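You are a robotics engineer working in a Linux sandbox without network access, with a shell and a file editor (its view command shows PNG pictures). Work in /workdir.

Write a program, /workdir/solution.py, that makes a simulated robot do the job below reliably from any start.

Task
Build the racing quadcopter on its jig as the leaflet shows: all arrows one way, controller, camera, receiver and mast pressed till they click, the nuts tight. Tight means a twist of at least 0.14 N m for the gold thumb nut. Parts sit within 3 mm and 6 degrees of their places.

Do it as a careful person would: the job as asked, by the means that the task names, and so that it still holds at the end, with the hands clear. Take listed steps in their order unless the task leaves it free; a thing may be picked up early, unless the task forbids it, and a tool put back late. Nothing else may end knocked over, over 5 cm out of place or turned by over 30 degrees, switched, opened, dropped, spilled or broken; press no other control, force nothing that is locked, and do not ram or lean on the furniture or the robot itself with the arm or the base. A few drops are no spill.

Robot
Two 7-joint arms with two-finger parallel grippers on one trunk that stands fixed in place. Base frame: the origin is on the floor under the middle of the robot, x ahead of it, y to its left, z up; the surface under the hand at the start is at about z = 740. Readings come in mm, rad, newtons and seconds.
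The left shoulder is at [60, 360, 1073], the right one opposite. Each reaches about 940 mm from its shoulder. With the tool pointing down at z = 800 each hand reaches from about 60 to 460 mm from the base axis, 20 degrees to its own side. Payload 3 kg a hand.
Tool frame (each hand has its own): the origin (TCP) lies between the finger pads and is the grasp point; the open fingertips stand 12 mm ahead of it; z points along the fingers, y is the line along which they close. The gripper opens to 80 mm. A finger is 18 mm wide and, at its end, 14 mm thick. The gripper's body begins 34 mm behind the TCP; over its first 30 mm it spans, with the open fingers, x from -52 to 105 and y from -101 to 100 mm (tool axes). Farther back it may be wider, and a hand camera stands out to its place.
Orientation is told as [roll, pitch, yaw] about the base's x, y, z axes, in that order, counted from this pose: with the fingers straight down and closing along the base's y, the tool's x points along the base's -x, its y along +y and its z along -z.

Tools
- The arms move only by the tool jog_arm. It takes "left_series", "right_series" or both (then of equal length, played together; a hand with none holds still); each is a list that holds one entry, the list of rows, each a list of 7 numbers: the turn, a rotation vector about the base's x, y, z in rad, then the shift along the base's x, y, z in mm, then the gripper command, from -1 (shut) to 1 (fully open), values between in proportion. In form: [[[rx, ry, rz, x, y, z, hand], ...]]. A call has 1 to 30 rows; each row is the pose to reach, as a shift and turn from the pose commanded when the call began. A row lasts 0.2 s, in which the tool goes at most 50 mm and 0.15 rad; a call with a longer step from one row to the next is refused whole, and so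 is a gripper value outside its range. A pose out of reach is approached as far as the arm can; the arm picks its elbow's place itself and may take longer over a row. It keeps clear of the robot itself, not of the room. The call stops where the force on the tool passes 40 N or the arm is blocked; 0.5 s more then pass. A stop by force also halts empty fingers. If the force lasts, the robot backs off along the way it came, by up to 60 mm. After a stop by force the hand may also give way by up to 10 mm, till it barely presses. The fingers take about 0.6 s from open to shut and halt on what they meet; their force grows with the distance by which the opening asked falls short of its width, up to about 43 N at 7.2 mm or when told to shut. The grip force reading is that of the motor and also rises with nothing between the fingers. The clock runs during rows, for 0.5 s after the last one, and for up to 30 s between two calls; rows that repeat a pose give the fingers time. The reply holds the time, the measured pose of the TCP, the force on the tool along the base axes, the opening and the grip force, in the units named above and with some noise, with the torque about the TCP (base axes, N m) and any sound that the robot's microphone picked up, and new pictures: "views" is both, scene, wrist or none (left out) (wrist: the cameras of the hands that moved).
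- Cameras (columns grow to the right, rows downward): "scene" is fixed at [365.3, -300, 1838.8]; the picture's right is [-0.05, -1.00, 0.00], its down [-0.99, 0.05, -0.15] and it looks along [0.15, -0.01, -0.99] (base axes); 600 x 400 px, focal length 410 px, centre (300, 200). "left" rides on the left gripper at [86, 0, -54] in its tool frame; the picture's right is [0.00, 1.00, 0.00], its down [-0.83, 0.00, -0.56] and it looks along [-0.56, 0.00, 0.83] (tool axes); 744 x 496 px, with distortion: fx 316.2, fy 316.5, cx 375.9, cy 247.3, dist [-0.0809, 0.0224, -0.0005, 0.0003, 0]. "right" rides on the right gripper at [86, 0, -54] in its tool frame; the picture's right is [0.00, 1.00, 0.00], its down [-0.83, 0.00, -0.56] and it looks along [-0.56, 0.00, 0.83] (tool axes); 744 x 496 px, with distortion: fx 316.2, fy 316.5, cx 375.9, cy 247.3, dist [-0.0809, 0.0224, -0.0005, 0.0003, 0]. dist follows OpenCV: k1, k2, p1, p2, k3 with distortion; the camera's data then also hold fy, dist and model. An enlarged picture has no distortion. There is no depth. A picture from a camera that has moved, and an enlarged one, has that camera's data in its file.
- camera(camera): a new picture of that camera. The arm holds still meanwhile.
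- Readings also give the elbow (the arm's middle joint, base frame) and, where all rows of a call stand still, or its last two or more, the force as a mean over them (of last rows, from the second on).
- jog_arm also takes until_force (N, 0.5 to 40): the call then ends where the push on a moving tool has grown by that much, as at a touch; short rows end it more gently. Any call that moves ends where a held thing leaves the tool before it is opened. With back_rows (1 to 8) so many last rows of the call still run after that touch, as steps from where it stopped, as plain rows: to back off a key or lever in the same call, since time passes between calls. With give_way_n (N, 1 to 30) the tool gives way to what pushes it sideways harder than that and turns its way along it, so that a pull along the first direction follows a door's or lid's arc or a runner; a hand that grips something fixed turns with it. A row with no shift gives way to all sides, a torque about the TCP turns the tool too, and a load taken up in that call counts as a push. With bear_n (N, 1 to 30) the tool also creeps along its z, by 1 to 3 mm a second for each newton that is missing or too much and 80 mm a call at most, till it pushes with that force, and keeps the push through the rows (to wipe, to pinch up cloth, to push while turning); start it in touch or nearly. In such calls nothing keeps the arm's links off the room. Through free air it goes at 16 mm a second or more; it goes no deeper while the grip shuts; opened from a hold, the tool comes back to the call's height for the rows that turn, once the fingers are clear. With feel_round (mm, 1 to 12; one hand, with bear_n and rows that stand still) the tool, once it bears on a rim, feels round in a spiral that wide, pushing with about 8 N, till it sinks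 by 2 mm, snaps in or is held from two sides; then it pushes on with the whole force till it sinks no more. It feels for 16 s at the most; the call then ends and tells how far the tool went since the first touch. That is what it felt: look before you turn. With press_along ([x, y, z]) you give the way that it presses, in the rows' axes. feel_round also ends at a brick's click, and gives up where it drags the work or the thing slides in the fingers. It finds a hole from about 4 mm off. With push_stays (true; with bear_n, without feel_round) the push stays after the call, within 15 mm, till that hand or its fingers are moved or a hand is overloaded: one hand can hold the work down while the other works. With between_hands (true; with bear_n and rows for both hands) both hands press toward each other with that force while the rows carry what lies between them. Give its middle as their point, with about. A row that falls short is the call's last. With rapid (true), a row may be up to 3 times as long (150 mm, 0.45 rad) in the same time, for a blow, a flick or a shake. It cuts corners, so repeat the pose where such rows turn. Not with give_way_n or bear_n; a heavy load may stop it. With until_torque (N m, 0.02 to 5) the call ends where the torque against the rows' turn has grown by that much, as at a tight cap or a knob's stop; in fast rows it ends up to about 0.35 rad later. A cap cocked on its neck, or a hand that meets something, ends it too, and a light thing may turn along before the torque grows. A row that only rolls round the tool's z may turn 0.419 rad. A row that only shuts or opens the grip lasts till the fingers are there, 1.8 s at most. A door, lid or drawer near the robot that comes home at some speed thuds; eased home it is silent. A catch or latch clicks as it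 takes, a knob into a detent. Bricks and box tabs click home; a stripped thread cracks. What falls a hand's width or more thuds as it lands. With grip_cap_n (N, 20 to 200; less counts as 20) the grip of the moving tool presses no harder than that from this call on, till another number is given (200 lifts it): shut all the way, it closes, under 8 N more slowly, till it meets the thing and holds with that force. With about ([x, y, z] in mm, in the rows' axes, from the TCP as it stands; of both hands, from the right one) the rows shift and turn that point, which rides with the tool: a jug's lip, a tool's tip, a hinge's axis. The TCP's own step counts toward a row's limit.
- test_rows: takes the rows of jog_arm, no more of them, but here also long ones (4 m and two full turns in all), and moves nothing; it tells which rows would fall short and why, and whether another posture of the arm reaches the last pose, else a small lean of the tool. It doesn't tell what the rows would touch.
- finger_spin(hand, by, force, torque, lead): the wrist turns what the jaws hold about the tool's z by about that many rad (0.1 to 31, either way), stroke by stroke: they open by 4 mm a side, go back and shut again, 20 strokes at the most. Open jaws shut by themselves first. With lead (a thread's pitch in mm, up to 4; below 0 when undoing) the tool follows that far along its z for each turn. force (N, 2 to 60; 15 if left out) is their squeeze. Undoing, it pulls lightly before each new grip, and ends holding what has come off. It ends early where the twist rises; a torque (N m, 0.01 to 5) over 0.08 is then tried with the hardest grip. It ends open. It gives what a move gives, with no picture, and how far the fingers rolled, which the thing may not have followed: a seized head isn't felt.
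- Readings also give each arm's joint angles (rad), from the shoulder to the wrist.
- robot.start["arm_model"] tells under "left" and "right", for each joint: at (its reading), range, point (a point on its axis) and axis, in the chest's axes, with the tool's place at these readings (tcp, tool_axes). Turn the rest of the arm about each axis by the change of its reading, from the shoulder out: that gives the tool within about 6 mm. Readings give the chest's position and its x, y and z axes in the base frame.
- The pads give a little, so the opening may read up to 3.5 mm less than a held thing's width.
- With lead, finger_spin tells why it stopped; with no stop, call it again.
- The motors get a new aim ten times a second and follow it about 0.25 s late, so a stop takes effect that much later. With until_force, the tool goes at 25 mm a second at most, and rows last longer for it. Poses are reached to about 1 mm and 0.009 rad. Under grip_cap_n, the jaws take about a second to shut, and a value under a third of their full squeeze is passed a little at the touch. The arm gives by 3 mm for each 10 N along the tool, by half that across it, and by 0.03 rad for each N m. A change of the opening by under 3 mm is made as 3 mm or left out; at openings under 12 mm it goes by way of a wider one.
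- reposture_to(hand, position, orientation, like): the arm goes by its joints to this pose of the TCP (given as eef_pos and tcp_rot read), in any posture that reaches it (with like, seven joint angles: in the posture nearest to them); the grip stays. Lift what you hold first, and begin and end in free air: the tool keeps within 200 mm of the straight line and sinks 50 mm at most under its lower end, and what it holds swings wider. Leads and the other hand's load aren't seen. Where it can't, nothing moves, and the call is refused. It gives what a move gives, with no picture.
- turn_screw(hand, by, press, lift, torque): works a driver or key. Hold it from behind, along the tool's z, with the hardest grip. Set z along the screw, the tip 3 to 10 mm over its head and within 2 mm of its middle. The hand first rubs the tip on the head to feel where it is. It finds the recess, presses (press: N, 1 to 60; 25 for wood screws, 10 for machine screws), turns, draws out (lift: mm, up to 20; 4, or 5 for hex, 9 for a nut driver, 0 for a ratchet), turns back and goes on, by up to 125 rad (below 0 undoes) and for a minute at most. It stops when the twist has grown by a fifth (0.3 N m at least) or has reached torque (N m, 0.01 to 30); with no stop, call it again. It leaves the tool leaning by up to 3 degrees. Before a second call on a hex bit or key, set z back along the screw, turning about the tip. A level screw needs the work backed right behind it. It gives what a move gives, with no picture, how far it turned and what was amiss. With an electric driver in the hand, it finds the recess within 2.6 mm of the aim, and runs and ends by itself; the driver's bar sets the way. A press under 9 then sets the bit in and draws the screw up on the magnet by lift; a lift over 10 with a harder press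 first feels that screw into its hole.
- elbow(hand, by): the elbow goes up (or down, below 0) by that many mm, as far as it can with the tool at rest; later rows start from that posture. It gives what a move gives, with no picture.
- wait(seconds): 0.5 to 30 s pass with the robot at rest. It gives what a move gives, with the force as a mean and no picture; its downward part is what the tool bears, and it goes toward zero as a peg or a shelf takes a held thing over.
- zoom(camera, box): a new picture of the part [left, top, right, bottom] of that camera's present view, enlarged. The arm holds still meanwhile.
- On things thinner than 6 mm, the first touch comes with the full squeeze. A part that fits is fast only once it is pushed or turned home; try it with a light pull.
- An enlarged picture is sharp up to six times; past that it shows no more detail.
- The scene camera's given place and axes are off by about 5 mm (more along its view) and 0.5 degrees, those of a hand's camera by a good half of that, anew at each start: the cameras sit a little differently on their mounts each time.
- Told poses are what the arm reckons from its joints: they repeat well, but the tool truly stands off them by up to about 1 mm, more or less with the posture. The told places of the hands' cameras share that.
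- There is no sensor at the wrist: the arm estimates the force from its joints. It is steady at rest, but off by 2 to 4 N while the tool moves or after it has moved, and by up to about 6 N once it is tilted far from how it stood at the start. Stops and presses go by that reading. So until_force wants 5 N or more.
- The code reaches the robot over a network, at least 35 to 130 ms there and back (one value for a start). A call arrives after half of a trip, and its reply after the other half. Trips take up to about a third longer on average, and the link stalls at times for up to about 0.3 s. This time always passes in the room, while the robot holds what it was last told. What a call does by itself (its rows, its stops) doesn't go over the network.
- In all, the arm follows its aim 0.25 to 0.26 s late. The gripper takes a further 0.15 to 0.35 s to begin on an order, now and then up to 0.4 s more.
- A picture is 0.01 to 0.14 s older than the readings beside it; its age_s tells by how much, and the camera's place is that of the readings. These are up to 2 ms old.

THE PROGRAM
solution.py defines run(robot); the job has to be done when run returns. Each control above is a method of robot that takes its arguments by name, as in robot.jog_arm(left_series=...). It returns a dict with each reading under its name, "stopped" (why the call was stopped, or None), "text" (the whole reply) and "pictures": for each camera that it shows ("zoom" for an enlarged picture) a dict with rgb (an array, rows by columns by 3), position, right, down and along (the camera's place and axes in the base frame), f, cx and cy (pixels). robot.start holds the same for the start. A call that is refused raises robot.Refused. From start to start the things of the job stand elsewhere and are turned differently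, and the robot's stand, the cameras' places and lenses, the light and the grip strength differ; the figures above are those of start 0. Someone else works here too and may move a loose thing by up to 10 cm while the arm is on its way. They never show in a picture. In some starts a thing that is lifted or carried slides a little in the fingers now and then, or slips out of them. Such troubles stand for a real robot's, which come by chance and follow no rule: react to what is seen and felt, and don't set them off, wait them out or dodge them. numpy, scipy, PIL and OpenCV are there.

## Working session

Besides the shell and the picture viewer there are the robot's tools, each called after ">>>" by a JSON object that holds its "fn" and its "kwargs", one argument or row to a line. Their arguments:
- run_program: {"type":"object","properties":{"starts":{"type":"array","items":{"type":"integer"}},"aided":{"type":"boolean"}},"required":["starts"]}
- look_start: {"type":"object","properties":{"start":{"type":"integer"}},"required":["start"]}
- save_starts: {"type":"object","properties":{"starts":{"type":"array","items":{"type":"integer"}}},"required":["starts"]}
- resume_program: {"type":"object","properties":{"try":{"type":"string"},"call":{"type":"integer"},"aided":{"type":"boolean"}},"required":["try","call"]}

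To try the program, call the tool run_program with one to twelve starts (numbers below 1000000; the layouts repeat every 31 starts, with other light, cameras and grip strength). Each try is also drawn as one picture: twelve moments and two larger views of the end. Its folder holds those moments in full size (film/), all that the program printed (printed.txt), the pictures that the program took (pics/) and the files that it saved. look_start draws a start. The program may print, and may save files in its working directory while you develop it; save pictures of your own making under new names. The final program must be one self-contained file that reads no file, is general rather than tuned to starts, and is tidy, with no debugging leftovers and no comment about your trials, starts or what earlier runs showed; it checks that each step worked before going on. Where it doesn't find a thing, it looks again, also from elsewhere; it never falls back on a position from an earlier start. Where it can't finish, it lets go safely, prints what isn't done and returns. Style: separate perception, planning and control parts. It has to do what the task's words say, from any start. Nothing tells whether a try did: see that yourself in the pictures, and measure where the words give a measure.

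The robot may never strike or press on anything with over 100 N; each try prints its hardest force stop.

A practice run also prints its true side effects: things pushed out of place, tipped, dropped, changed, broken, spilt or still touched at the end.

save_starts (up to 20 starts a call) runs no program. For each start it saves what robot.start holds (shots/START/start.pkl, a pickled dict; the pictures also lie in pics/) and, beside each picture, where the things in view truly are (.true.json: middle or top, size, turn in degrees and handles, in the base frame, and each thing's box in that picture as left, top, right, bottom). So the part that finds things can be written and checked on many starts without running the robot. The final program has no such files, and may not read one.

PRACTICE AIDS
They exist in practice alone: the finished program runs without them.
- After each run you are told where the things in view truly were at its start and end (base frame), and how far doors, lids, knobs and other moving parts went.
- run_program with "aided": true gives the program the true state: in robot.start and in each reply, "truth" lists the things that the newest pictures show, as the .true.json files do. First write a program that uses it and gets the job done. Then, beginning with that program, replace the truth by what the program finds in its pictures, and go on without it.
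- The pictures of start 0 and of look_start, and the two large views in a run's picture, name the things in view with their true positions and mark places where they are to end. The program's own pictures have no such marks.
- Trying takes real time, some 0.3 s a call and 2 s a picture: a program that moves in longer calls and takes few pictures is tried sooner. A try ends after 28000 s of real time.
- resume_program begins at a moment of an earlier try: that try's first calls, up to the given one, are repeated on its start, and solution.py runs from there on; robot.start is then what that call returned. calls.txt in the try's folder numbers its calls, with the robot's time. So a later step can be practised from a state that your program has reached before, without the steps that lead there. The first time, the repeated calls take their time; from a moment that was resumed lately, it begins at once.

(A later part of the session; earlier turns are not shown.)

```bash
cd /workdir && cat src/a_geometry.py src/b_models.py
```

```text
import contextlib
import copy
import functools
import itertools
import math
from collections import Counter, namedtuple

import cv2
import numpy as np
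from scipy.ndimage import distance_transform_edt
from scipy.sparse.csgraph import dijkstra
from scipy.spatial import ConvexHull
from scipy.spatial.transform import Rotation

# =====================================================================================
# Geometry (mm and rad; a pose is a 4 x 4 matrix)
# =====================================================================================

DEG = np.pi / 180
UP = np.array([0.0, 0.0, 1.0])


def shift(x=0.0, y=0.0, z=0.0):
    pose = np.eye(4)
    pose[:3, 3] = x, y, z
    return pose


def turn(x=0.0, y=0.0, z=0.0):
    """The pose of a rotation vector."""
    pose = np.eye(4)
    pose[:3, :3] = cv2.Rodrigues(np.array([x, y, z], float))[0]
    return pose


def motion(step):
    """The pose of six numbers: a shift, then a rotation vector."""
    pose = turn(*step[3:6])
    pose[:3, 3] = step[:3]
    return pose


def flat(x, y, z, yaw):
    return motion([x, y, z, 0, 0, yaw])


def inverse(pose):
    back = np.eye(4)
    back[:3, :3] = pose[:3, :3].T
    back[:3, 3] = -pose[:3, :3].T @ pose[:3, 3]
    return back


def apply(pose, points):
    return np.asarray(points, float) @ pose[:3, :3].T + pose[:3, 3]


def placed(poses, points):
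    """The points in each of many poses."""
    return (poses[:, :3, :3] @ points.T + poses[:, :3, 3:]).transpose(0, 2, 1)


def raised(pose, height):
    return shift(z=height) @ pose


def moved(pose, step):
    """The pose shifted, and turned about its own origin, along the base's axes."""
    result = turn(*step[3:6]) @ pose
    result[:3, 3] = pose[:3, 3] + step[:3]
    return result


def step_between(start, end):
    """The step for which moved(start, step) is end."""
    spin = Rotation.from_matrix(end[:3, :3] @ start[:3, :3].T).as_rotvec()
    return np.r_[end[:3, 3] - start[:3, 3], spin]


def yaw_of(pose):
    return np.arctan2(pose[1, 0], pose[0, 0])


def heading_of(tool):
    """How far a tool that points down is turned about the upright."""
    return np.arctan2(-tool[0, 1], tool[1, 1])


def tilt_of(pose): return np.arccos(np.clip(pose[2, 2], -1, 1))  #dev
def wrap(angle):
    return (angle + np.pi) % (2 * np.pi) - np.pi


def norm(vectors):
    vectors = np.asarray(vectors, float)
    return np.sqrt(np.einsum("...k,...k->...", vectors, vectors))


def unit(vectors):
    return vectors / (norm(vectors)[..., None] + 1e-12)


def cross(a, b):
    """The cross product; quicker than numpy's on small arrays."""
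    a, b = np.asarray(a).T, np.asarray(b).T
    return np.array([a[1] * b[2] - a[2] * b[1], a[2] * b[0] - a[0] * b[2], a[0] * b[1] - a[1] * b[0]]).T


def circle(x, y, radius, corners=None):
    angles = np.linspace(0, 2 * np.pi, corners or (24 if radius < 5.5 else 40), endpoint=False)
    return np.c_[x + radius * np.cos(angles), y + radius * np.sin(angles)]


def mirrored(half):
    """A closed outline from its half on the +y side."""
    return np.array(list(half) + [(x, -y) for x, y in half[::-1] if y != 0], float)


def at_height(outline, z):
    return np.c_[outline, np.full(len(outline), float(z))]


def prism(outline, low, high):
    return np.vstack([at_height(outline, low), at_height(outline, high)])


def box(x0, x1, y0, y1, z0, z1):
    return np.array(list(itertools.product((x0, x1), (y0, y1), (z0, z1))), float)


def lathe(x, y, *profile):
    """An upright round solid from its (radius, height) pairs."""
    corners = len(circle(0, 0, profile[0][0]))
    return np.vstack([at_height(circle(x, y, radius, corners), z) for radius, z in profile])


def cylinder(x, y, radius, low, high):
    return lathe(x, y, (radius, low), (radius, high))


def rod(start, end, radius):
    start, end = np.array(start, float), np.array(end, float)
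    way = unit(end - start)
    side = unit(np.cross(way, UP))
    ring = circle(0, 0, radius) @ np.array([side, np.cross(way, side)])
    return np.vstack([start + ring, end + ring])


def rounded_box(x0, x1, y0, y1, z0, z1, radius):
    ball = unit(np.array([p for p in itertools.product((0, 0.45, 1), repeat=3) if max(p) == 1]))
    inner = box(x0 + radius, x1 - radius, y0 + radius, y1 - radius, z0 + radius, z1 - radius)
    return np.vstack([corner + radius * ball * out for corner, out in zip(inner, box(-1, 1, -1, 1, -1, 1))])


def lowest(shape, pose):
    return apply(pose, shape.corners)[:, 2].min()


class Solid:
    """A convex solid, as its bounding planes."""

    def __init__(self, corners):
        self.corners = corners
        self.hull = ConvexHull(corners)
        self.planes = np.unique(self.hull.equations.round(4), axis=0)
        self.middle = (corners.min(0) + corners.max(0)) / 2
        self.radius = norm(corners - self.middle).max()
        self.rims = corners
        if len(corners) <= 16:
            pairs = corners[np.array(list(itertools.combinations(range(len(corners)), 2)))]
            between = [pairs[:, 0] + share * (pairs[:, 1] - pairs[:, 0]) for share in (0.3, 0.7)]
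            self.rims = np.vstack([corners] + between)

    def gaps(self, points):
        """A lower bound of each point's distance; below zero inside."""
        return (points @ self.planes[:, :3].T + self.planes[:, 3]).max(1)

    def skin(self, spacing):
        """Points all over the solid's surface, about that far apart."""
        points = [self.corners]
        for a, b, c in self.corners[self.hull.simplices]:
            count = int(max(norm(a - b), norm(b - c), norm(c - a)) / spacing * 2) + 1
            u, v = np.array([(i, j) for i in range(count + 1) for j in range(count + 1 - i)]).T[..., None] / count
            points.append(a + u * (b - a) + v * (c - a))
        points = np.vstack(points)
        return points[np.unique(np.round(points / spacing), axis=0, return_index=True)[1]]

    def heights(self, pose, places):
        """How low and how high the solid, in that pose, reaches over each place; low is above high beside it."""
        normals = self.planes[:, :3] @ pose[:3, :3].T
        room = (normals @ pose[:3, 3] - self.planes[:, 3]) - places @ normals[:, :2].T
        rise = np.where(np.abs(normals[:, 2]) < 1e-4, 1e-4, normals[:, 2])
        return (room[:, rise < 0] / rise[rise < 0]).max(1), (room[:, rise > 0] / rise[rise > 0]).min(1)

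    def hides(self, points, eye, grown):
        """Which points the solid, grown by that much, hides from the eye."""
        rays = eye - points
        share = np.clip(((self.middle - points) * rays).sum(1) / (rays * rays).sum(1), 0, 1)
        hidden = norm(points + share[:, None] * rays - self.middle) < self.radius + max(grown, 0)
        if hidden.any():
            height = points[hidden] @ self.planes[:, :3].T + self.planes[:, 3] - grown
            slope = rays[hidden] @ self.planes[:, :3].T
            cut = -height / np.where(np.abs(slope) < 1e-9, 1e-9, slope)
            enter = np.where(slope <= -1e-9, cut, 0).max(1)
            leave = np.where(slope > -1e-9, cut, 1).min(1)
            hidden[hidden] = np.maximum(enter, 0) < leave
        return hidden


class Shape:
    """A rigid thing: convex solids, and outlines (holes, prints) that face up in its own frame, or down if at height 0.

    Both come as (colour, corners); the colour is None where it tells nothing. If given, trusted(points) tells which
    points of the edges are to be looked for in pictures.
    """

    def __init__(self, solids, marks=(), spacing=1.0, trusted=None):
        self.colours = [colour for colour, _ in solids]
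        self.solids = [Solid(corners) for _, corners in solids]
        self.marks = list(marks)
        self.corners = np.vstack([corners for _, corners in list(solids) + self.marks])
        ends, sides, first = [], [], 0
        for solid in self.solids:
            normals = solid.hull.equations[:, :3]
            for face, (triangle, others) in enumerate(zip(solid.hull.simplices, solid.hull.neighbors)):
                for k, other in enumerate(others):
                    if face < other and normals[face] @ normals[other] < 0.99999:
                        ends.append(first + np.delete(triangle, k))
                        sides.append((normals[face], normals[other]))
            first += len(solid.corners)
        for _, mark in marks:
            ends += [first + np.array([k, (k + 1) % len(mark)]) for k in range(len(mark))]
            sides += [(UP, UP) if mark[0, 2] else (-UP, -UP)] * len(mark)
            first += len(mark)
        ends, sides = np.array(ends), np.array(sides)
        lengths = norm(self.corners[ends[:, 1]] - self.corners[ends[:, 0]])
        counts = np.maximum(1, np.round(lengths / spacing)).astype(int)
        edge = np.repeat(np.arange(len(ends)), counts)
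        share = np.concatenate([(np.arange(n) + 0.5) / n for n in counts])[:, None]
        start, end = self.corners[ends[edge].T]
        points = start + share * (end - start)
        kept = trusted(points) if trusted else slice(None)
        self.points, self.tangents = points[kept], unit(end - start)[kept]
        self.sides, self.lengths = sides[edge[kept]], (lengths / counts)[edge[kept]]
        bend = (self.sides[:, 0] * self.sides[:, 1]).sum(1)
        self.sharp = (bend < 0.5) | (bend == 1)
        self.middle = (self.corners.min(0) + self.corners.max(0)) / 2
        self.radius = norm(self.corners - self.middle).max()

    def hides(self, points, eye, grown=-0.05):
        hidden = np.zeros(len(points), bool)
        for solid in self.solids:
            hidden[~hidden] = solid.hides(points[~hidden], eye, grown)
        return hidden

    def edges_seen(self, eye, most):
        """Indices of up to so many edge points that show from the eye (given in the shape's frame)."""
        facing = np.einsum("nkj,nj->nk", self.sides, eye - self.points) > 0
        seen = np.flatnonzero((facing[:, 0] != facing[:, 1]) | (facing[:, 0] & self.sharp))
        run = np.cumsum(self.lengths[seen])
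        seen = seen[np.unique(np.searchsorted(run, np.linspace(0, run[-1], most, endpoint=False)))]
        return seen[~self.hides(self.points[seen], eye)]

    def gaps(self, points):
        return np.min([solid.gaps(points) for solid in self.solids], axis=0)

    def relief(self, pose, pitch=1.0):
        """The shape from above, on a grid: its first cell, and each cell's top, solid (or -1) and that solid's foot."""
        corners = apply(pose, self.corners)[:, :2] / pitch
        first = np.floor(corners.min(0)).astype(int) - 1
        size = np.ceil(corners.max(0)).astype(int) + 2 - first
        top, foot, owner = np.full(size, -np.inf, np.float32), np.zeros(size, np.float32), np.full(size, -1)
        for index, solid in enumerate(self.solids):
            span = apply(pose, solid.corners)[:, :2] / pitch - first
            cells = np.mgrid[tuple(slice(int(a), int(b) + 2) for a, b in zip(span.min(0), span.max(0)))].reshape(2, -1)
            low, high = solid.heights(pose, (cells.T + first) * pitch)
            above = (low <= high) & (high > top[tuple(cells)])
            cells = tuple(cells[:, above])
            top[cells], foot[cells], owner[cells] = high[above], low[above], index
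        return first, top, owner, foot
# =====================================================================================
# The kit. A part's frame has its origin on the underside, x along the arrow and z up.
# =====================================================================================

def arrow(x, length, z):
    half = [(x - length / 2, 0.13 * length), (x, 0.13 * length), (x, 0.35 * length), (x + length / 2, 0)]
    return at_height(mirrored(half), z)


def hole(x, y, radius, z):
    return None, at_height(circle(x, y, radius), z)


def pin(x, y, radius, low, high, bevel, run=None):
    return lathe(x, y, (radius, low), (radius, high - (run or bevel)), (radius - bevel, high))


def four(x, y):
    return [(x, y), (x, -y), (-x, y), (-x, -y)]


def block(half_x, half_y, bevel, low, high):
    half = [(-half_x, half_y - bevel), (bevel - half_x, half_y), (half_x - bevel, half_y), (half_x, half_y - bevel)]
    return prism(mirrored(half), low, high)


def motor_arm(colour):
    """The origin is at the hole for the stud, and the motor lies along x."""
    return Shape([(colour, prism(mirrored([(-21, 5), (-8, 8.5), (84, 7.1)]), 0, 5)),
                  (colour, cylinder(96, 0, 15.5, 0, 5)), (colour, rounded_box(34, 60, -5.8, 5.8, 3, 10, 1.2)),
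                  ("black", box(60, 83, -3.9, 3.9, 4, 6.6)), (None, cylinder(96, 0, 12, 5, 10)),
                  ("black", pin(96, 0, 13.9, 10, 24, 0.8)), (None, pin(96, 0, 2.5, 24, 34, 0.5))],
                 [hole(0, 0, 2.7, 5), hole(-15, 0, 1.75, 5)]
                 + [hole(96 + x, y, 2.55, 24) for x, y in circle(0, 0, 8.5, 6)])


STUDS = four(40, 22)
POSTS = four(15.25, 15.25)
PLATE = prism(mirrored([(-75, 18), (-52, 29), (52, 29), (80, 14)]), 0, 3)
BOARD = mirrored([(-20.5, 16.5), (-19.33, 19.33), (-16.5, 20.5), (16.5, 20.5), (19.33, 19.33), (20.5, 16.5)])
STUD_HOLES = [hole(x, y, 2.8, 3) for x, y in STUDS]
KEY_HOLES = [hole(-5, 0, 2.7, 0), hole(5.5, 0, 1.7, 0)]

SHAPES = {
    "jig": Shape(
        [("wood", box(-124.3, 124.3, -106.3, 106.3, 0, 6)), (None, box(-71.75, 74.65, -19.8, 19.8, 6, 17.6)),
         (None, pin(-63, 0, 4.9, 17.6, 24.9, 0.8)), (None, pin(65.9, 0, 3, 17.6, 24.9, 0.8))]
        + [(None, cylinder(x, y, 11.75, 6, 20.6)) for x, y in four(107.5, 89.6)],
        [("orange", arrow(99.8, 35.8, 6))], spacing=2),
    "rack": Shape(
        [("wood", box(-130, 130, -57.5, 57.5, 0, 5))]
        + [("wood", box(-130, 130, y - 4, y + 4, 5, 15)) for y in (-39.5, 39.5)], spacing=3),
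    "peg strip": Shape(
        [("wood", box(-80, 80, -16, 16, 0, 5.5))] + [(None, cylinder(x, 0, 2.2, 5.5, 16)) for x in (-60, -20, 20, 60)],
        spacing=2),
    "leaflet": Shape(
        [("white", np.array([(x, y, z) for y in (-210, 210) for x, z in ((0, 0), (131, 266.5), (132, 266), (1, 0))])),
         (None, np.array([(x, y, z) for y in (-209, 209) for x, z in ((2, 0), (62, 120), (165, 0))]))], spacing=5),
    "bottom plate": Shape(
        [("black", PLATE)] + [(None, pin(x, y, 2.5, 3, 52.4, 1, 1.2)) for x, y in STUDS]
        + [(None, pin(x, y, 1.4, 3, 7.6, 0.5)) for x, y in four(29.39, 11.39)],
        [("orange", arrow(0, 32.2, 3.15)), hole(-63, 0, 5.25, 3), hole(66, 0, 3.25, 3)]),
    "orange arm": motor_arm("orange"),
    "white arm": motor_arm("white"),
    "deck plate": Shape(
        [("grey", PLATE)] + [(None, pin(x, y, 1.5, 3, 22.4, 0.6, 1.2)) for x, y in POSTS]
        + [(None, pin(x, 0, radius, 3, 8, 0.6)) for x, radius in ((-64, 2.5), (-53.5, 1.5), (56, 2.5), (66.5, 1.5))],
        [("orange", arrow(31, 14.1, 3.1)), ("black", at_height(mirrored([(-11.5, 11.5), (11.5, 11.5)]), 3.2))]
        + STUD_HOLES),
    "power board": Shape(
        [("blue", prism(BOARD, 0, 9)), ("black", rod((-25, -9, 4.5), (-25, 9, 4.5), 4.35))],
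        [("white", arrow(0, 20.1, 9)), ("black", at_height([(-9, -15), (9, -15), (9, -19), (-9, -19)], 9))]
        + [hole(x, y, 1.9, 9) for x, y in POSTS]),
    "controller": Shape(
        [("red", prism(BOARD, 4.3, 10)), ("black", prism(BOARD, 0, 4.3))],
        [("white", arrow(0, 20.1, 10))] + [hole(x, y, 1.9, 10) for x, y in POSTS]),
    "receiver": Shape(
        [("green", rounded_box(-10.9, 10.9, -9.4, 9.4, 6.4, 16, 1.4)), ("green", block(10.7, 9.2, 0.8, 0, 6.4))]
        + [("black", rod((-10.9, 5.2 * side, 11.7), (-26.8, 10.9 * side, 15.4), 1.3)) for side in (1, -1)],
        KEY_HOLES),
    "camera": Shape(
        [("yellow", rounded_box(-11, 11, -9.5, 9.5, 5.5, 24, 2.1)), ("yellow", block(10.9, 9.4, 1.2, 0, 5.5)),
         ("black", apply(shift(0, 0, 14.5) @ turn(0, np.pi / 2, 0), pin(0, 0, 6.9, 11, 20, 1)))], KEY_HOLES),
    "standoff": Shape([("purple", cylinder(0, 0, 6, 0, 30))], [hole(0, 0, 2.9, 30)]),
    "top plate": Shape(
        [("black", PLATE), (None, pin(0, 0, 4, 3, 12.2, 1))], [("orange", arrow(64, 22.2, 3.1))] + STUD_HOLES),
    "nut": Shape([("yellow", cylinder(0, 0, 10.3, 3, 12)), (None, cylinder(0, 0, 7.3, 0, 3))],
                 [hole(0, 0, 2.8, z) for z in (12, 0)] * 3),  # the hole counts thrice, as the knurled rim tells little
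    "mast": Shape(
        [("white", lathe(0, 0, (19, 36), (19, 41), (18.6, 42.5), (17.5, 43.6), (16, 44))),
         ("black", cylinder(0, 0, 14, 0, 9.5)), ("black", cylinder(0, 0, 8.6, 9.5, 12.2)),
         ("black", cylinder(0, 0, 4, 12.2, 36))]),
}


def alike(kind, other_kind):
    return SHAPES[kind].colours[0] == SHAPES[other_kind].colours[0] or "plate" in kind and "plate" in other_kind


ROUND = ("standoff", "nut", "mast")
SIDES = [(0, 1, 0), (0, -1, 0)]
ARM_FALLS = [(-0.07, 1, 0.08), (-0.07, -1, 0.08), (-0.22, 0.9, 1), (-0.22, -0.9, 1), (0, 0, 1)]
PROPPED = [(0, 1, -0.62), (0, -1, -0.62)]  # on an edge, against the studs
FALLEN = {  # the directions, in a part's frame, that can point down when it does not stand upright
    "bottom plate": [(0, 0, 1), (0, 1, 0.09), (0, -1, 0.09)], "deck plate": PROPPED, "top plate": PROPPED,
    "orange arm": ARM_FALLS, "white arm": ARM_FALLS,
    "power board": [(0, 0, 1), (1, 0, 0)] + SIDES, "controller": [(0, 0, 1), (1, 0, 0), (-1, 0, 0)] + SIDES,
    "receiver": SIDES + [(0, 0, 1), (1, 0, 0)], "camera": SIDES + [(0, 0, 1), (-1, 0, 0)], "standoff": [(0, 1, 0)],
    "nut": [(0, 0, 1), (0, 1, 0)], "mast": [(0, 1, -0.14), (0, 0, 1)]}


def grounded(shape, pose):
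    """The pose shifted so that the shape touches the level of the origin, with its middle over that."""
    return shift(*-apply(pose, shape.middle)[:2], -lowest(shape, pose)) @ pose


@functools.cache
def rests(kind):
    """The poses in which a thing can come to rest over a level top; upright comes first."""
    shape, poses = SHAPES[kind], []
    for down in unit(np.array([-UP] + FALLEN.get(kind, []), float)):
        axis = np.cross(down, -UP)
        axis = unit(axis) if axis.any() else np.array([1.0, 0, 0])
        poses.append(grounded(shape, turn(*axis * np.arccos(-down[2]))))
    return poses


def rest_of(kind, pose):
    """The number of the rest that this pose is nearest to."""
    if kind in ROUND:
        return int(np.argmin([abs(rest[2, 2] - pose[2, 2]) for rest in rests(kind)]))
    return int(np.argmax([rest[2, :3] @ pose[2, :3] for rest in rests(kind)]))


TOOL_DOWN = np.diag([-1.0, 1.0, -1.0, 1.0])
FULLY_OPEN = 80.0


def finger_solids(width):
    """The two fingers, that far apart, in the tool's frame: pads, tips and their slanted stems."""
    side = [(-8.55, -5.3), (8.55, -5.3), (8.55, 9.85), (6.2, 12), (-6.2, 12), (-8.55, 9.85)]
    stem = [(8.55, 8.1, -5.3), (8.55, 15.6, -5.3), (10.6, 25.05, -22.5), (10.6, 17.4, -22.5)]
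    finger = [np.array([(x, y, z) for x, z in side for y in faces]) for faces in ((-0.1, 9.45), (9.45, 14.3))]
    finger.append(np.array([(sign * x, y, z) for sign in (1, -1) for x, y, z in stem]))
    return [apply(turn(z=angle) @ shift(y=width / 2), solid) for angle in (0, np.pi) for solid in finger]


def palm_solids(width):
    """The rest of the hand: the fingers' roots, the body, the box and the camera on it, and the flange."""
    roots = [apply(turn(z=angle) @ shift(y=width / 2), box(-10.6, 10.6, 11, 26, -34, -22.5)) for angle in (0, np.pi)]
    body = np.vstack([box(-21, 21, -101, 101, -36, -34), box(-32, 32, -104, 104, -100, -60)])
    return roots + [body, box(-53, -26, -16, 16, -84, -46), box(26, 106, -22, 22, -85, -58),
                    box(72, 106, -16, 16, -60, -43), cylinder(0, 0, 48, -160, -88)]


@functools.lru_cache(maxsize=8)
def hand_shape(width):
    return Shape([(None, solid) for solid in finger_solids(width) + palm_solids(width)[:3]], spacing=50)


# A seat: where a part belongs in the jig's frame, how far above that its holes meet the pins, and how it is made fast.
Seat = namedtuple("Seat", "kind pose entry fastening", defaults=[None])
ARM_SEATS = [Seat("orange arm" if x > 0 else "white arm", flat(x, y, 21, np.arctan2(np.sign(y), np.sign(x))), 49.4)
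             for x, y in STUDS]
SEATS = ([Seat("bottom plate", shift(z=18), 7)] + ARM_SEATS
         + [Seat("deck plate", shift(z=26), 44.4), Seat("power board", shift(z=30), 18.4),
            Seat("controller", shift(z=39.1), 9.3, "click"), Seat("receiver", shift(-59, 0, 29), 5, "click"),
            Seat("camera", shift(61, 0, 29), 5, "click")]
         + [Seat("standoff", shift(x, y, 29), 41.4) for x, y in STUDS] + [Seat("top plate", shift(z=59), 11.4)]
         + [Seat("nut", shift(x, y, 62), 8.4, "thread") for x, y in STUDS] + [Seat("mast", shift(z=62), 9.2, "click")])
KIT = Counter(seat.kind for seat in SEATS)

# A pinch: a point between two faces, the line across them (None if the part is round there), their distance,
# how far past the point the fingertips should and must reach, and a cost. Those under 1 are firm enough for fitting.
# In a skew pinch the pads do not lie flat on faces, so the part may turn between them.
Pinch = namedtuple("Pinch", "point axis width sink least cost skew", defaults=[False])
ALONG, ACROSS = (1, 0, 0), (0, 1, 0)


def edge_pinches(*places):
    return [Pinch((x, 0, 1.5), ACROSS, 58, 4, 0.8, abs(x) / 40) for x in places]


MOTOR_PINCH = Pinch((96, 0, 17), None, 27.8, 5, 2, 2)
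ARM_PINCHES = [Pinch((46, 0, 2.5), ACROSS, 15.4, 4, 1, 0), Pinch((30, 0, 2.5), ACROSS, 15.8, 4, 1, 0.5),
               Pinch((62, 0, 2.5), ACROSS, 14.9, 4, 1, 0.6), MOTOR_PINCH,
               Pinch((47, 0, 5), (0, 0, 1), 10, 5, 0, 3), Pinch((72, 0, 3.3), (0, 0, 1), 6.6, 5, 0, 3.5)]
BOARD_PINCHES = [Pinch((0, 0, 5), ACROSS, 41, 4, 1, 0), Pinch((0, 0, 5), (0, 0, 1), 10, 5, 1, 2)] + [
    Pinch((0, 0, 5), (1, y, 0), 54.7, 4, 1, 3) for y in (1, -1)]
PINCHES = {
    "bottom plate": edge_pinches(0, 9, -9) + [Pinch((x, 0, 42), ACROSS, 49, 6, 2, 2) for x in (40, -40)]
    + [Pinch((x, y, 40), None, 5, 6, 3, 4) for x, y in STUDS],
    "deck plate": edge_pinches(0, 10, -10, 25, -25) + [Pinch((0, 0, 14), (1, y, 0), 46.1, 5, 2, 3) for y in (1, -1)]
    + [Pinch((0, y, 14), ALONG, 33.5, 5, 2, 2.5) for y in (15.25, -15.25)]
    + [Pinch((x, 0, 14), ACROSS, 33.5, 5, 2, 2.5) for x in (15.25, -15.25)],
    "top plate": edge_pinches(0, 12, -12, 25, -25, 38, -38) + [Pinch((0, 0, 8), None, 8, 4, 2, 2.5)],
    "orange arm": ARM_PINCHES, "white arm": ARM_PINCHES,
    "power board": BOARD_PINCHES + [Pinch((-4.4, 0, 4.5), ALONG, 49.9, 4, 2, 1.5)],
    "controller": BOARD_PINCHES + [Pinch((0, 0, 5), ALONG, 41, 4, 1, 0.2)],
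    "receiver": [Pinch((0, 0, 9), ACROSS, 18.8, 5, 2, 0), Pinch((0, 0, 8), (0, 0, 1), 16, 5, 2, 1)],
    "camera": [Pinch((0, 0, 14.5), ACROSS, 19, 5, 2, 0), Pinch((4.5, 0, 14.5), ALONG, 31, 8, 3, 1),
               Pinch((0, 0, 12), (0, 0, 1), 24, 6, 2, 1)],
    "standoff": [Pinch((0, 0, 24), None, 12, 5, 2.5, 0), Pinch((0, 0, 6), None, 12, 5, 2.5, 1),
                 Pinch((0, 0, 15), (0, 0, 1), 30, 5, 2.5, 1)],
    "nut": [Pinch((0, 0, 7.5), None, 20.2, 5, 2.5, 0), Pinch((0, 0, 6), (0, 0, 1), 12, 5, 2.5, 1)],
    "mast": [Pinch((0, 0, 38.5), None, 38, 6, 2.5, 0), Pinch((0, 0, 5), None, 28, 5, 2.5, 1.5),
             Pinch((0, 0, 22), (0, 0, 1), 44, 5, 2.5, 2)],
}
```

```bash
cd /workdir && cat src/c_world.py src/d_vision.py
```

```text
# =====================================================================================
# The world: what stands where, and how high the hand has to be to clear it
# =====================================================================================

TIGHT, WIDE, ROOMY = 1.2, 4.0, 12.0  # sideways margins: for the fingers, for the rest of the hand, and on the way
Load = namedtuple("Load", "thing hold pinch")  # a part in the hand, its pose in the tool's frame, and where it is held


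def looked_up(first, heights, places, pitch=1.0):
    """The heights of a grid with an empty border, at these places."""
    rows, columns = (np.clip(places[..., k] / pitch - first[k] + 0.5, 0, heights.shape[k] - 1).astype(np.intp)
                     for k in (0, 1))
    return heights[rows, columns]


class Thing:
    """Something on the table; doubt is how far off (mm) its pose may be."""

    def __init__(self, kind, pose, doubt):
        self.kind, self.shape, self.seat = kind, SHAPES[kind], None
        self.put(pose, doubt)

    def put(self, pose, doubt):
        self.pose, self.doubt, self.reliefs = pose, doubt, {}
        self.middle, corners = apply(pose, self.shape.middle), apply(pose, self.shape.corners)
        self.low, self.high = corners.min(0), corners.max(0)
        self.bounds = np.array([self.low - [doubt + 1, doubt + 1, 1e3], self.high + [doubt + 1, doubt + 1, 30]])

    @property
    def body(self):
        return self.shape, self.pose

    def heights(self, places, margin):
        """How high the thing reaches within that margin of each place; 0 where it is farther off."""
        if not self.reliefs:
            first, top, _, _ = self.shape.relief(self.pose)
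            self.reliefs[0] = first, np.maximum(top, 0)
        grow = round(margin + self.doubt) if margin else 0
        if grow not in self.reliefs:
            first, top = self.reliefs[0]
            disc = cv2.getStructuringElement(cv2.MORPH_ELLIPSE, (2 * grow + 1,) * 2)
            self.reliefs[grow] = first - grow, cv2.dilate(np.pad(top, grow), disc)
        return looked_up(*self.reliefs[grow], places)

    def hides(self, point, eye):
        back = inverse(self.pose)
        return self.shape.hides(apply(back, [point]), apply(back, eye), 8)[0]

    def reaches_over(self, other):
        return other.heights(apply(self.pose, part_points(self.kind)), 0).astype(bool).mean() > 0.05

    def lies_on(self, other):
        if (self.low[:2] > other.high[:2]).any() or (self.high[:2] < other.low[:2]).any():
            return False
        first, _, owner, foot = self.shape.relief(self.pose)
        below = other.heights(np.argwhere(owner >= 0) + first, 0)
        gaps = (foot[owner >= 0] - below)[below > 0]
        return len(gaps) > 8 and np.median(gaps) > -2.5


class World:
    def __init__(self, level):
        self.level, self.things, self.walls, self.jig = level, [], [], None
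        self.hints, self.misses, self.random = [], [], np.random.default_rng(0)
        self.clutter = np.zeros(2), np.zeros((1, 1), np.float32), 1.0

    def loose(self, *kinds):
        return [thing for thing in self.things if thing.kind in (kinds or KIT) and not thing.seat]

    def fixed(self):
        return [thing for thing in self.things if thing.kind not in KIT or thing.seat]

    def others(self, *left_out):
        return [thing for thing in self.things if thing not in left_out]

    def missing(self, kind):
        return KIT[kind] - sum(thing.kind == kind for thing in self.things)

    def mistakable(self, kind):
        """The parts that may pass for one of this kind: the loose ones, and the seated ones of its colour."""
        return [thing for thing in self.things if thing.kind in KIT and (not thing.seat or alike(thing.kind, kind))]

    def misses_at(self, thing, pinch):
        """How often a pinch of this sort has failed on a part where it lies now."""
        return sum((kind, other.axis, other.width) == (thing.kind, pinch.axis, pinch.width)
                   and norm(place - thing.middle) < 25 for kind, other, place in self.misses)

    def in_work_area(self, place):
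        x, y, _ = place - self.jig.middle
        within_walls = all(place @ out < distance for out, distance in self.walls)
        return within_walls and place[0] > 245 and x < 420 and abs(y) < 560

    def occupant(self, seat):
        return next((thing for thing in self.things if thing.seat is seat), None)

    def open_seats(self, *kinds):
        return [seat for seat in SEATS if seat.kind in (kinds or KIT) and not self.occupant(seat)]

    def finished_build(self):
        return [Thing(seat.kind, self.jig.pose @ seat.pose, 0.0) for seat in SEATS]

    def to_come(self, seat):
        """The parts that will be built in between now and this seat's turn."""
        earlier = itertools.takewhile(lambda pair: pair[0] is not seat, zip(SEATS, self.finished_build))
        return [thing for other, thing in earlier if not self.occupant(other)]

    def heights(self, places, margin, things):
        """How high the table, the walls or these things reach within that margin of each place."""
        heights = np.full(places.shape[:-1], self.level, np.float32)
        low, high = places.min(-2), places.max(-2)
        bounds = np.array([thing.bounds for thing in things]).reshape(-1, 2, 3)[..., :places.shape[-1]]
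        nears = ((bounds[:, 0] - margin < high[..., None, :]) & (bounds[:, 1] + margin > low[..., None, :])).all(-1).T
        for thing, near in itertools.compress(zip(things, nears), nears.any(tuple(range(1, nears.ndim)))):
            heights[near] = np.maximum(heights[near], thing.heights(places[..., :2][near], margin))
        for (x, y, _), distance in self.walls:
            if np.maximum(low[..., :2] * (x, y), high[..., :2] * (x, y)).sum(-1).max() > distance - margin:
                heights[x * places[..., 0] + y * places[..., 1] > distance - margin] = 1e4
        return heights

    def rise(self, points, margin, things):
        """How far each set of points has to go up to be over all that is within the margin; far below zero, a bound."""
        return np.maximum((self.heights(points, margin, things) - points[..., 2]).max(-1), -30)

    def clutter_at(self, places):
        """How high something that is no known thing may reach at each place."""
        first, heights, pitch = self.clutter
        return self.level + looked_up(first, heights, places, pitch)


def skin_of(solids, spacing):
    """Points over the outside of these solids."""
    points = np.vstack([solid.skin(spacing) for solid in solids])
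    return points[np.min([solid.gaps(points) for solid in solids], axis=0) > -1]


@functools.cache
def part_points(kind):
    return skin_of(SHAPES[kind].solids, 3.5)


PAD = box(-9, 9, 0, 14.3, -5.3, 12)
FINGER_POINTS = skin_of([Solid(corners) for corners in (PAD, finger_solids(0)[2], palm_solids(0)[0])], 2.6)
PALM_POINTS = skin_of([Solid(corners) for corners in palm_solids(0)[2:]], 8.0)
PALM_POINTS = PALM_POINTS[(PALM_POINTS[:, 2] > -99) | (norm(PALM_POINTS[:, :2]) > 45)]


def finger_points(width):
    one = FINGER_POINTS + [0, width / 2, 0]
    return np.vstack([one, one * [-1, -1, 1]])


def finger_rise(world, poses, width, things, margin=TIGHT):
    return world.rise(placed(poses, finger_points(width)), margin, things) + 0.3


def palm_rise(world, poses, things, margin=WIDE):
    return world.rise(placed(poses, PALM_POINTS), margin, things) + 2.5


def hand_rise(world, poses, width, things, margin=TIGHT):
    return np.maximum(finger_rise(world, poses, width, things, margin), palm_rise(world, poses, things))
# =====================================================================================
# Perception, part 1: pictures, and fitting a shape's edges to them
# =====================================================================================

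Fit = namedtuple("Fit", "pose score")


class View:
    """A picture with the pose of its camera (x right, y down, z ahead)."""

    def __init__(self, picture, camera, hiders=(), neutral=None):
        self.rgb = np.ascontiguousarray(picture["rgb"])
        self.focal = float(picture["f"]), float(picture.get("fy", picture["f"]))
        self.centre = float(picture["cx"]), float(picture["cy"])
        self.lens = [float(term) for term in picture.get("dist", np.zeros(5))]
        self.size = np.array(self.rgb.shape[1::-1])
        self.camera = camera
        self.hiders = list(hiders)
        self.neutral = neutral
        self.mask, self.cache = None, {}

    @property
    def eye(self):
        return self.camera[:3, 3]

    def pixels(self, local):
        """Where points given in the camera's frame show."""
        depth = np.maximum(local[..., 2], 1e-3)
        x, y = local[..., 0] / depth, local[..., 1] / depth
        k1, k2, p1, p2, _ = self.lens
        if k1:
            r2 = np.minimum(x * x + y * y, 4)
            gain = 1 + r2 * (k1 + k2 * r2) + 2 * (p1 * y + p2 * x)
            x, y = x * gain + p2 * r2, y * gain + p1 * r2
        return np.stack([x * self.focal[0] + self.centre[0], y * self.focal[1] + self.centre[1]], -1)

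    def project(self, points):
        return self.pixels((points - self.eye) @ self.camera[:3, :3])

    def cells(self, points):
        """The row and column at which each point shows, and whether it does; they are 0 where not."""
        pixels = self.project(points)
        columns = np.minimum(np.maximum(pixels[..., 0] + 0.5, 0), self.size[0] - 1).astype(np.intp)
        rows = np.minimum(np.maximum(pixels[..., 1] + 0.5, 0), self.size[1] - 1).astype(np.intp)
        return rows, columns, self.unhidden()[rows, columns]

    def sees(self, points):
        return self.cells(points)[2]

    def covered(self, bodies):
        """The pixels that these (shape, pose) pairs cover, as ones."""
        mask = np.zeros(self.size[::-1], np.uint8)
        for shape, pose in bodies:
            for solid in shape.solids:
                local = apply(inverse(self.camera) @ pose, solid.rims)
                pixels = np.clip(self.pixels(local[local[:, 2] > 5]), -3000, 3000)
                if len(pixels) > 2:
                    cv2.fillConvexPoly(mask, cv2.convexHull(np.round(pixels).astype(np.int32)), 1)
        return mask

    def unhidden(self):
        """The pixels, short of the border, that nothing known to be in the way covers."""
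        if self.mask is None:
            self.mask = cv2.dilate(self.covered(self.hiders), np.ones((5, 5), np.uint8), borderValue=1) == 0
        return self.mask

    def behind(self, bodies):
        """The same view with more things in the way."""
        other = copy.copy(self)
        other.hiders, other.mask = self.hiders + list(bodies), None
        return other

    def within(self, frame):
        """The same view, for poses that are given in that frame."""
        self.unhidden()
        other = copy.copy(self)
        other.camera = inverse(frame) @ self.camera
        return other

    def on_level(self, pixels, z):
        """Where the rays through these pixels meet the height z."""
        matrix = np.array([[self.focal[0], 0, self.centre[0]], [0, self.focal[1], self.centre[1]], [0, 0, 1]])
        rays = cv2.undistortPoints(np.array(pixels, float).reshape(-1, 1, 2), matrix, np.array(self.lens))[:, 0]
        rays = at_height(rays, 1) @ self.camera[:3, :3].T
        return self.eye + rays * ((z - self.eye[2]) / np.minimum(rays[:, 2], -1e-3))[:, None]

    def scale(self, point):
        """Pixels to a millimetre at that point."""
        return self.focal[0] / max(apply(inverse(self.camera), point)[2], 20)

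    def tones(self, blur):
        """The picture, smoothed, on a scale that gives edges in dark places their due."""
        if blur not in self.cache:
            smooth = cv2.GaussianBlur(self.rgb.astype(np.float32), (0, 0), blur)
            self.cache[blur] = np.sqrt((smooth + 4) / (self.rgb.mean() + 4)).astype(np.float32)
        return self.cache[blur]

    def edge_maps(self, reach):
        """For eight directions, how clear an edge lies within so many pixels, from 0 to 255."""
        key = ("edges", reach)
        if key not in self.cache:
            tones = self.tones(1.0)
            across, down = (cv2.Sobel(tones, cv2.CV_32F, *way, scale=1 / 8) for way in ((1, 0), (0, 1)))
            xx, xy, yy = ((a * b).sum(2) for a, b in ((across, across), (across, down), (down, down)))
            strength = np.sqrt(xx + yy)
            ridge = np.maximum(strength - cv2.GaussianBlur(strength, (0, 0), 3.0) * 0.8, 0)
            clear = ridge / (ridge + 0.008)
            direction = np.arctan2(2 * xy, xx - yy)
            disc = cv2.getStructuringElement(cv2.MORPH_ELLIPSE, (2 * reach + 1,) * 2)
            maps = []
            for k in range(8):
                agree = np.clip(np.cos(direction - k * np.pi / 4) * 2.5 - 1.2, 0, 1)
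                spread = cv2.dilate((clear * agree).astype(np.float32), disc)
                maps.append((255 * cv2.GaussianBlur(spread, (0, 0), 0.5 + 0.4 * reach)).astype(np.uint8))
            self.cache[key] = np.array(maps)
        return self.cache[key]

    def edge_offsets(self, pixels, normals, reach):
        """The likeliest edge across each pixel: its offset, strength, and whether it gets brighter."""
        span = int(np.ceil(1.5 * reach)) + 3
        steps = np.arange(-span, span + 1, dtype=np.float32)
        line = pixels[:, None] + steps[None, :, None] * normals[:, None]
        side = normals[:, None, ::-1] * [1, -1]
        profile = sum(cv2.remap(self.tones(0.8), (line + k * side).astype(np.float32), None, cv2.INTER_LINEAR,
                                borderMode=cv2.BORDER_REPLICATE) for k in (-1.2, 0, 1.2)) / 3
        change = (profile[:, 2:] - profile[:, :-2]) / 2
        slope = norm(change)
        before, here, after = slope[:, :-2], slope[:, 1:-1], slope[:, 2:]
        peak = (here >= before) & (here > after)
        offset = steps[2:-2] + np.where(peak, (before - after) / np.minimum(2 * (before - 2 * here + after), -1e-9), 0)
        merit = peak * here / (here + 0.03) * np.exp(-0.5 * (offset / reach) ** 2)
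        rows, best = np.arange(len(pixels)), merit.argmax(1)
        return offset[rows, best], (here * peak)[rows, best], np.sign(change[rows, best + 1].sum(1))


def outline(shape, pose, view, most):
    """The shape's edge points that show in the view: their indices, pixels and normals in the picture."""
    seen = shape.edges_seen(apply(inverse(pose), view.eye), most)
    seen = seen[view.sees(apply(pose, shape.points[seen]))]
    pixels = view.project(apply(pose, shape.points[seen]))
    along = unit(view.project(apply(pose, shape.points[seen] + 0.1 * shape.tangents[seen])) - pixels)
    return seen, pixels, along[:, ::-1] * [1, -1]


def align(sights, spreads, reaches, most=500):
    """Finds the numbers that bring shapes' edges onto the edges in pictures.

    A sight is (shape, view, place), where place(numbers) is the shape's pose in the camera's frame.
    The numbers start at zero, and are expected to stay within their spreads. Each reach (mm) is one
    round of matching. Returns the numbers and the share of edge points that matched.
    """
    count = len(spreads)
    spreads = np.r_[spreads, 0.3]
    numbers = np.zeros(count + 1)
    for reach in reaches:
        matches = []
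        for shape, view, place in sights:
            pose = view.camera @ place(numbers[:count])
            seen, pixels, normals = outline(shape, pose, view, most)
            if len(seen):
                window = float(np.clip(reach * view.scale(apply(pose, shape.middle)), 1.2, 25))
                offset, strength, polarity = view.edge_offsets(pixels, normals, window)
                matches.append((view, place, shape.points[seen], normals, (pixels * normals).sum(1) + offset,
                                strength, polarity, np.full(len(seen), window)))
        if not matches:
            return numbers[:count], 0.0

        def misses(trial):
            return np.concatenate([(view.pixels(apply(place(trial[:count]), points)) * normals).sum(1)
                                   - found + trial[count] * polarity
                                   for view, place, points, normals, found, _, polarity, _ in matches])

        strength, window = (np.concatenate([match[k] for match in matches]) for k in (5, 7))
        trust = strength ** 2 / (strength ** 2 + 0.015 ** 2)
        miss = misses(numbers)
        slopes = np.stack([(misses(numbers + 1e-3 * step) - miss) * 1e3 for step in np.diag(spreads)], 1)
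        change = np.zeros(count + 1)
        for tolerance in (1.0, 0.6, 0.4, 0.4):
            left = miss + slopes @ change
            weights = trust / (1 + (left / (tolerance * window)) ** 2) ** 2 / (0.8 + 0.2 * window) ** 2
            normal = slopes.T @ (slopes * weights[:, None]) + np.eye(count + 1)
            change = -np.linalg.solve(normal, slopes.T @ (weights * miss) + numbers / spreads)
        numbers = numbers + change * spreads
    matched = float(np.mean(trust / (1 + ((miss + slopes @ change) / window) ** 4)))
    return numbers[:count], matched


def refine(shape, pose, views, spreads, reaches=(1.5, 0.8, 0.4, 0.25, 0.25), most=500):
    """The pose near this one that fits best; spreads bound its shift and turn along the base's axes."""
    pivot = shift(*shape.middle)

    def changed(step):
        return moved(pose @ pivot, step) @ inverse(pivot)

    sights = [(shape, view, lambda step, back=inverse(view.camera): back @ changed(step)) for view in views]
    step, score = align(sights, np.array(spreads, float), reaches, most)
    return Fit(changed(step), score)


def edge_scorer(shape, pose, views, most):
    """A function that tells how well the edges agree with the pictures, for each of many poses near this one."""
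    middle, outlines = apply(pose, shape.middle), []
    for view in views:
        seen, _, normals = outline(shape, pose, view, most)
        outlines.append((view, shape.points[seen], np.round(np.arctan2(*normals.T[::-1]) * 8 / np.pi).astype(int) % 8))

    def scores(poses, reach):
        total = np.zeros(len(poses))
        for view, points, direction in outlines:
            maps = view.edge_maps(int(np.clip(round(reach * view.scale(middle)), 1, 9)))
            rows, columns, _ = view.cells(placed(poses, points))
            total += maps[direction, rows, columns].sum(1)
        return total / 255 / max(sum(len(points) for _, points, _ in outlines), 25)

    return scores


def stepped(shape, pose, steps):
    """The poses after many steps, each a shift and a turn about the shape's middle."""
    middle = apply(pose, shape.middle)
    poses = np.tile(np.eye(4), (len(steps), 1, 1))
    spins = Rotation.from_rotvec(steps[:, 3:]).as_matrix()
    poses[:, :3, :3] = spins @ pose[:3, :3]
    poses[:, :3, 3] = spins @ (pose[:3, 3] - middle) + middle + steps[:, :3]
    return poses


def grid(*ranges):
    """All steps on a grid; each of six ranges is (extent, pitch), or 0 for none."""
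    axes = [np.arange(-int(r[0] / r[1]), int(r[0] / r[1]) + 1) * r[1] if r else [0.0] for r in ranges]
    return np.array(list(itertools.product(*axes)))


def best_step(shape, pose, views, steps, reach, most=160):
    """The pose after the step that suits the pictures' edges best, and its score."""
    poses, scorer = stepped(shape, pose, steps), edge_scorer(shape, pose, views, most)
    scores = np.concatenate([scorer(poses[first:first + 1000], reach) for first in range(0, len(poses), 1000)])
    return poses[scores.argmax()], scores.max()
```

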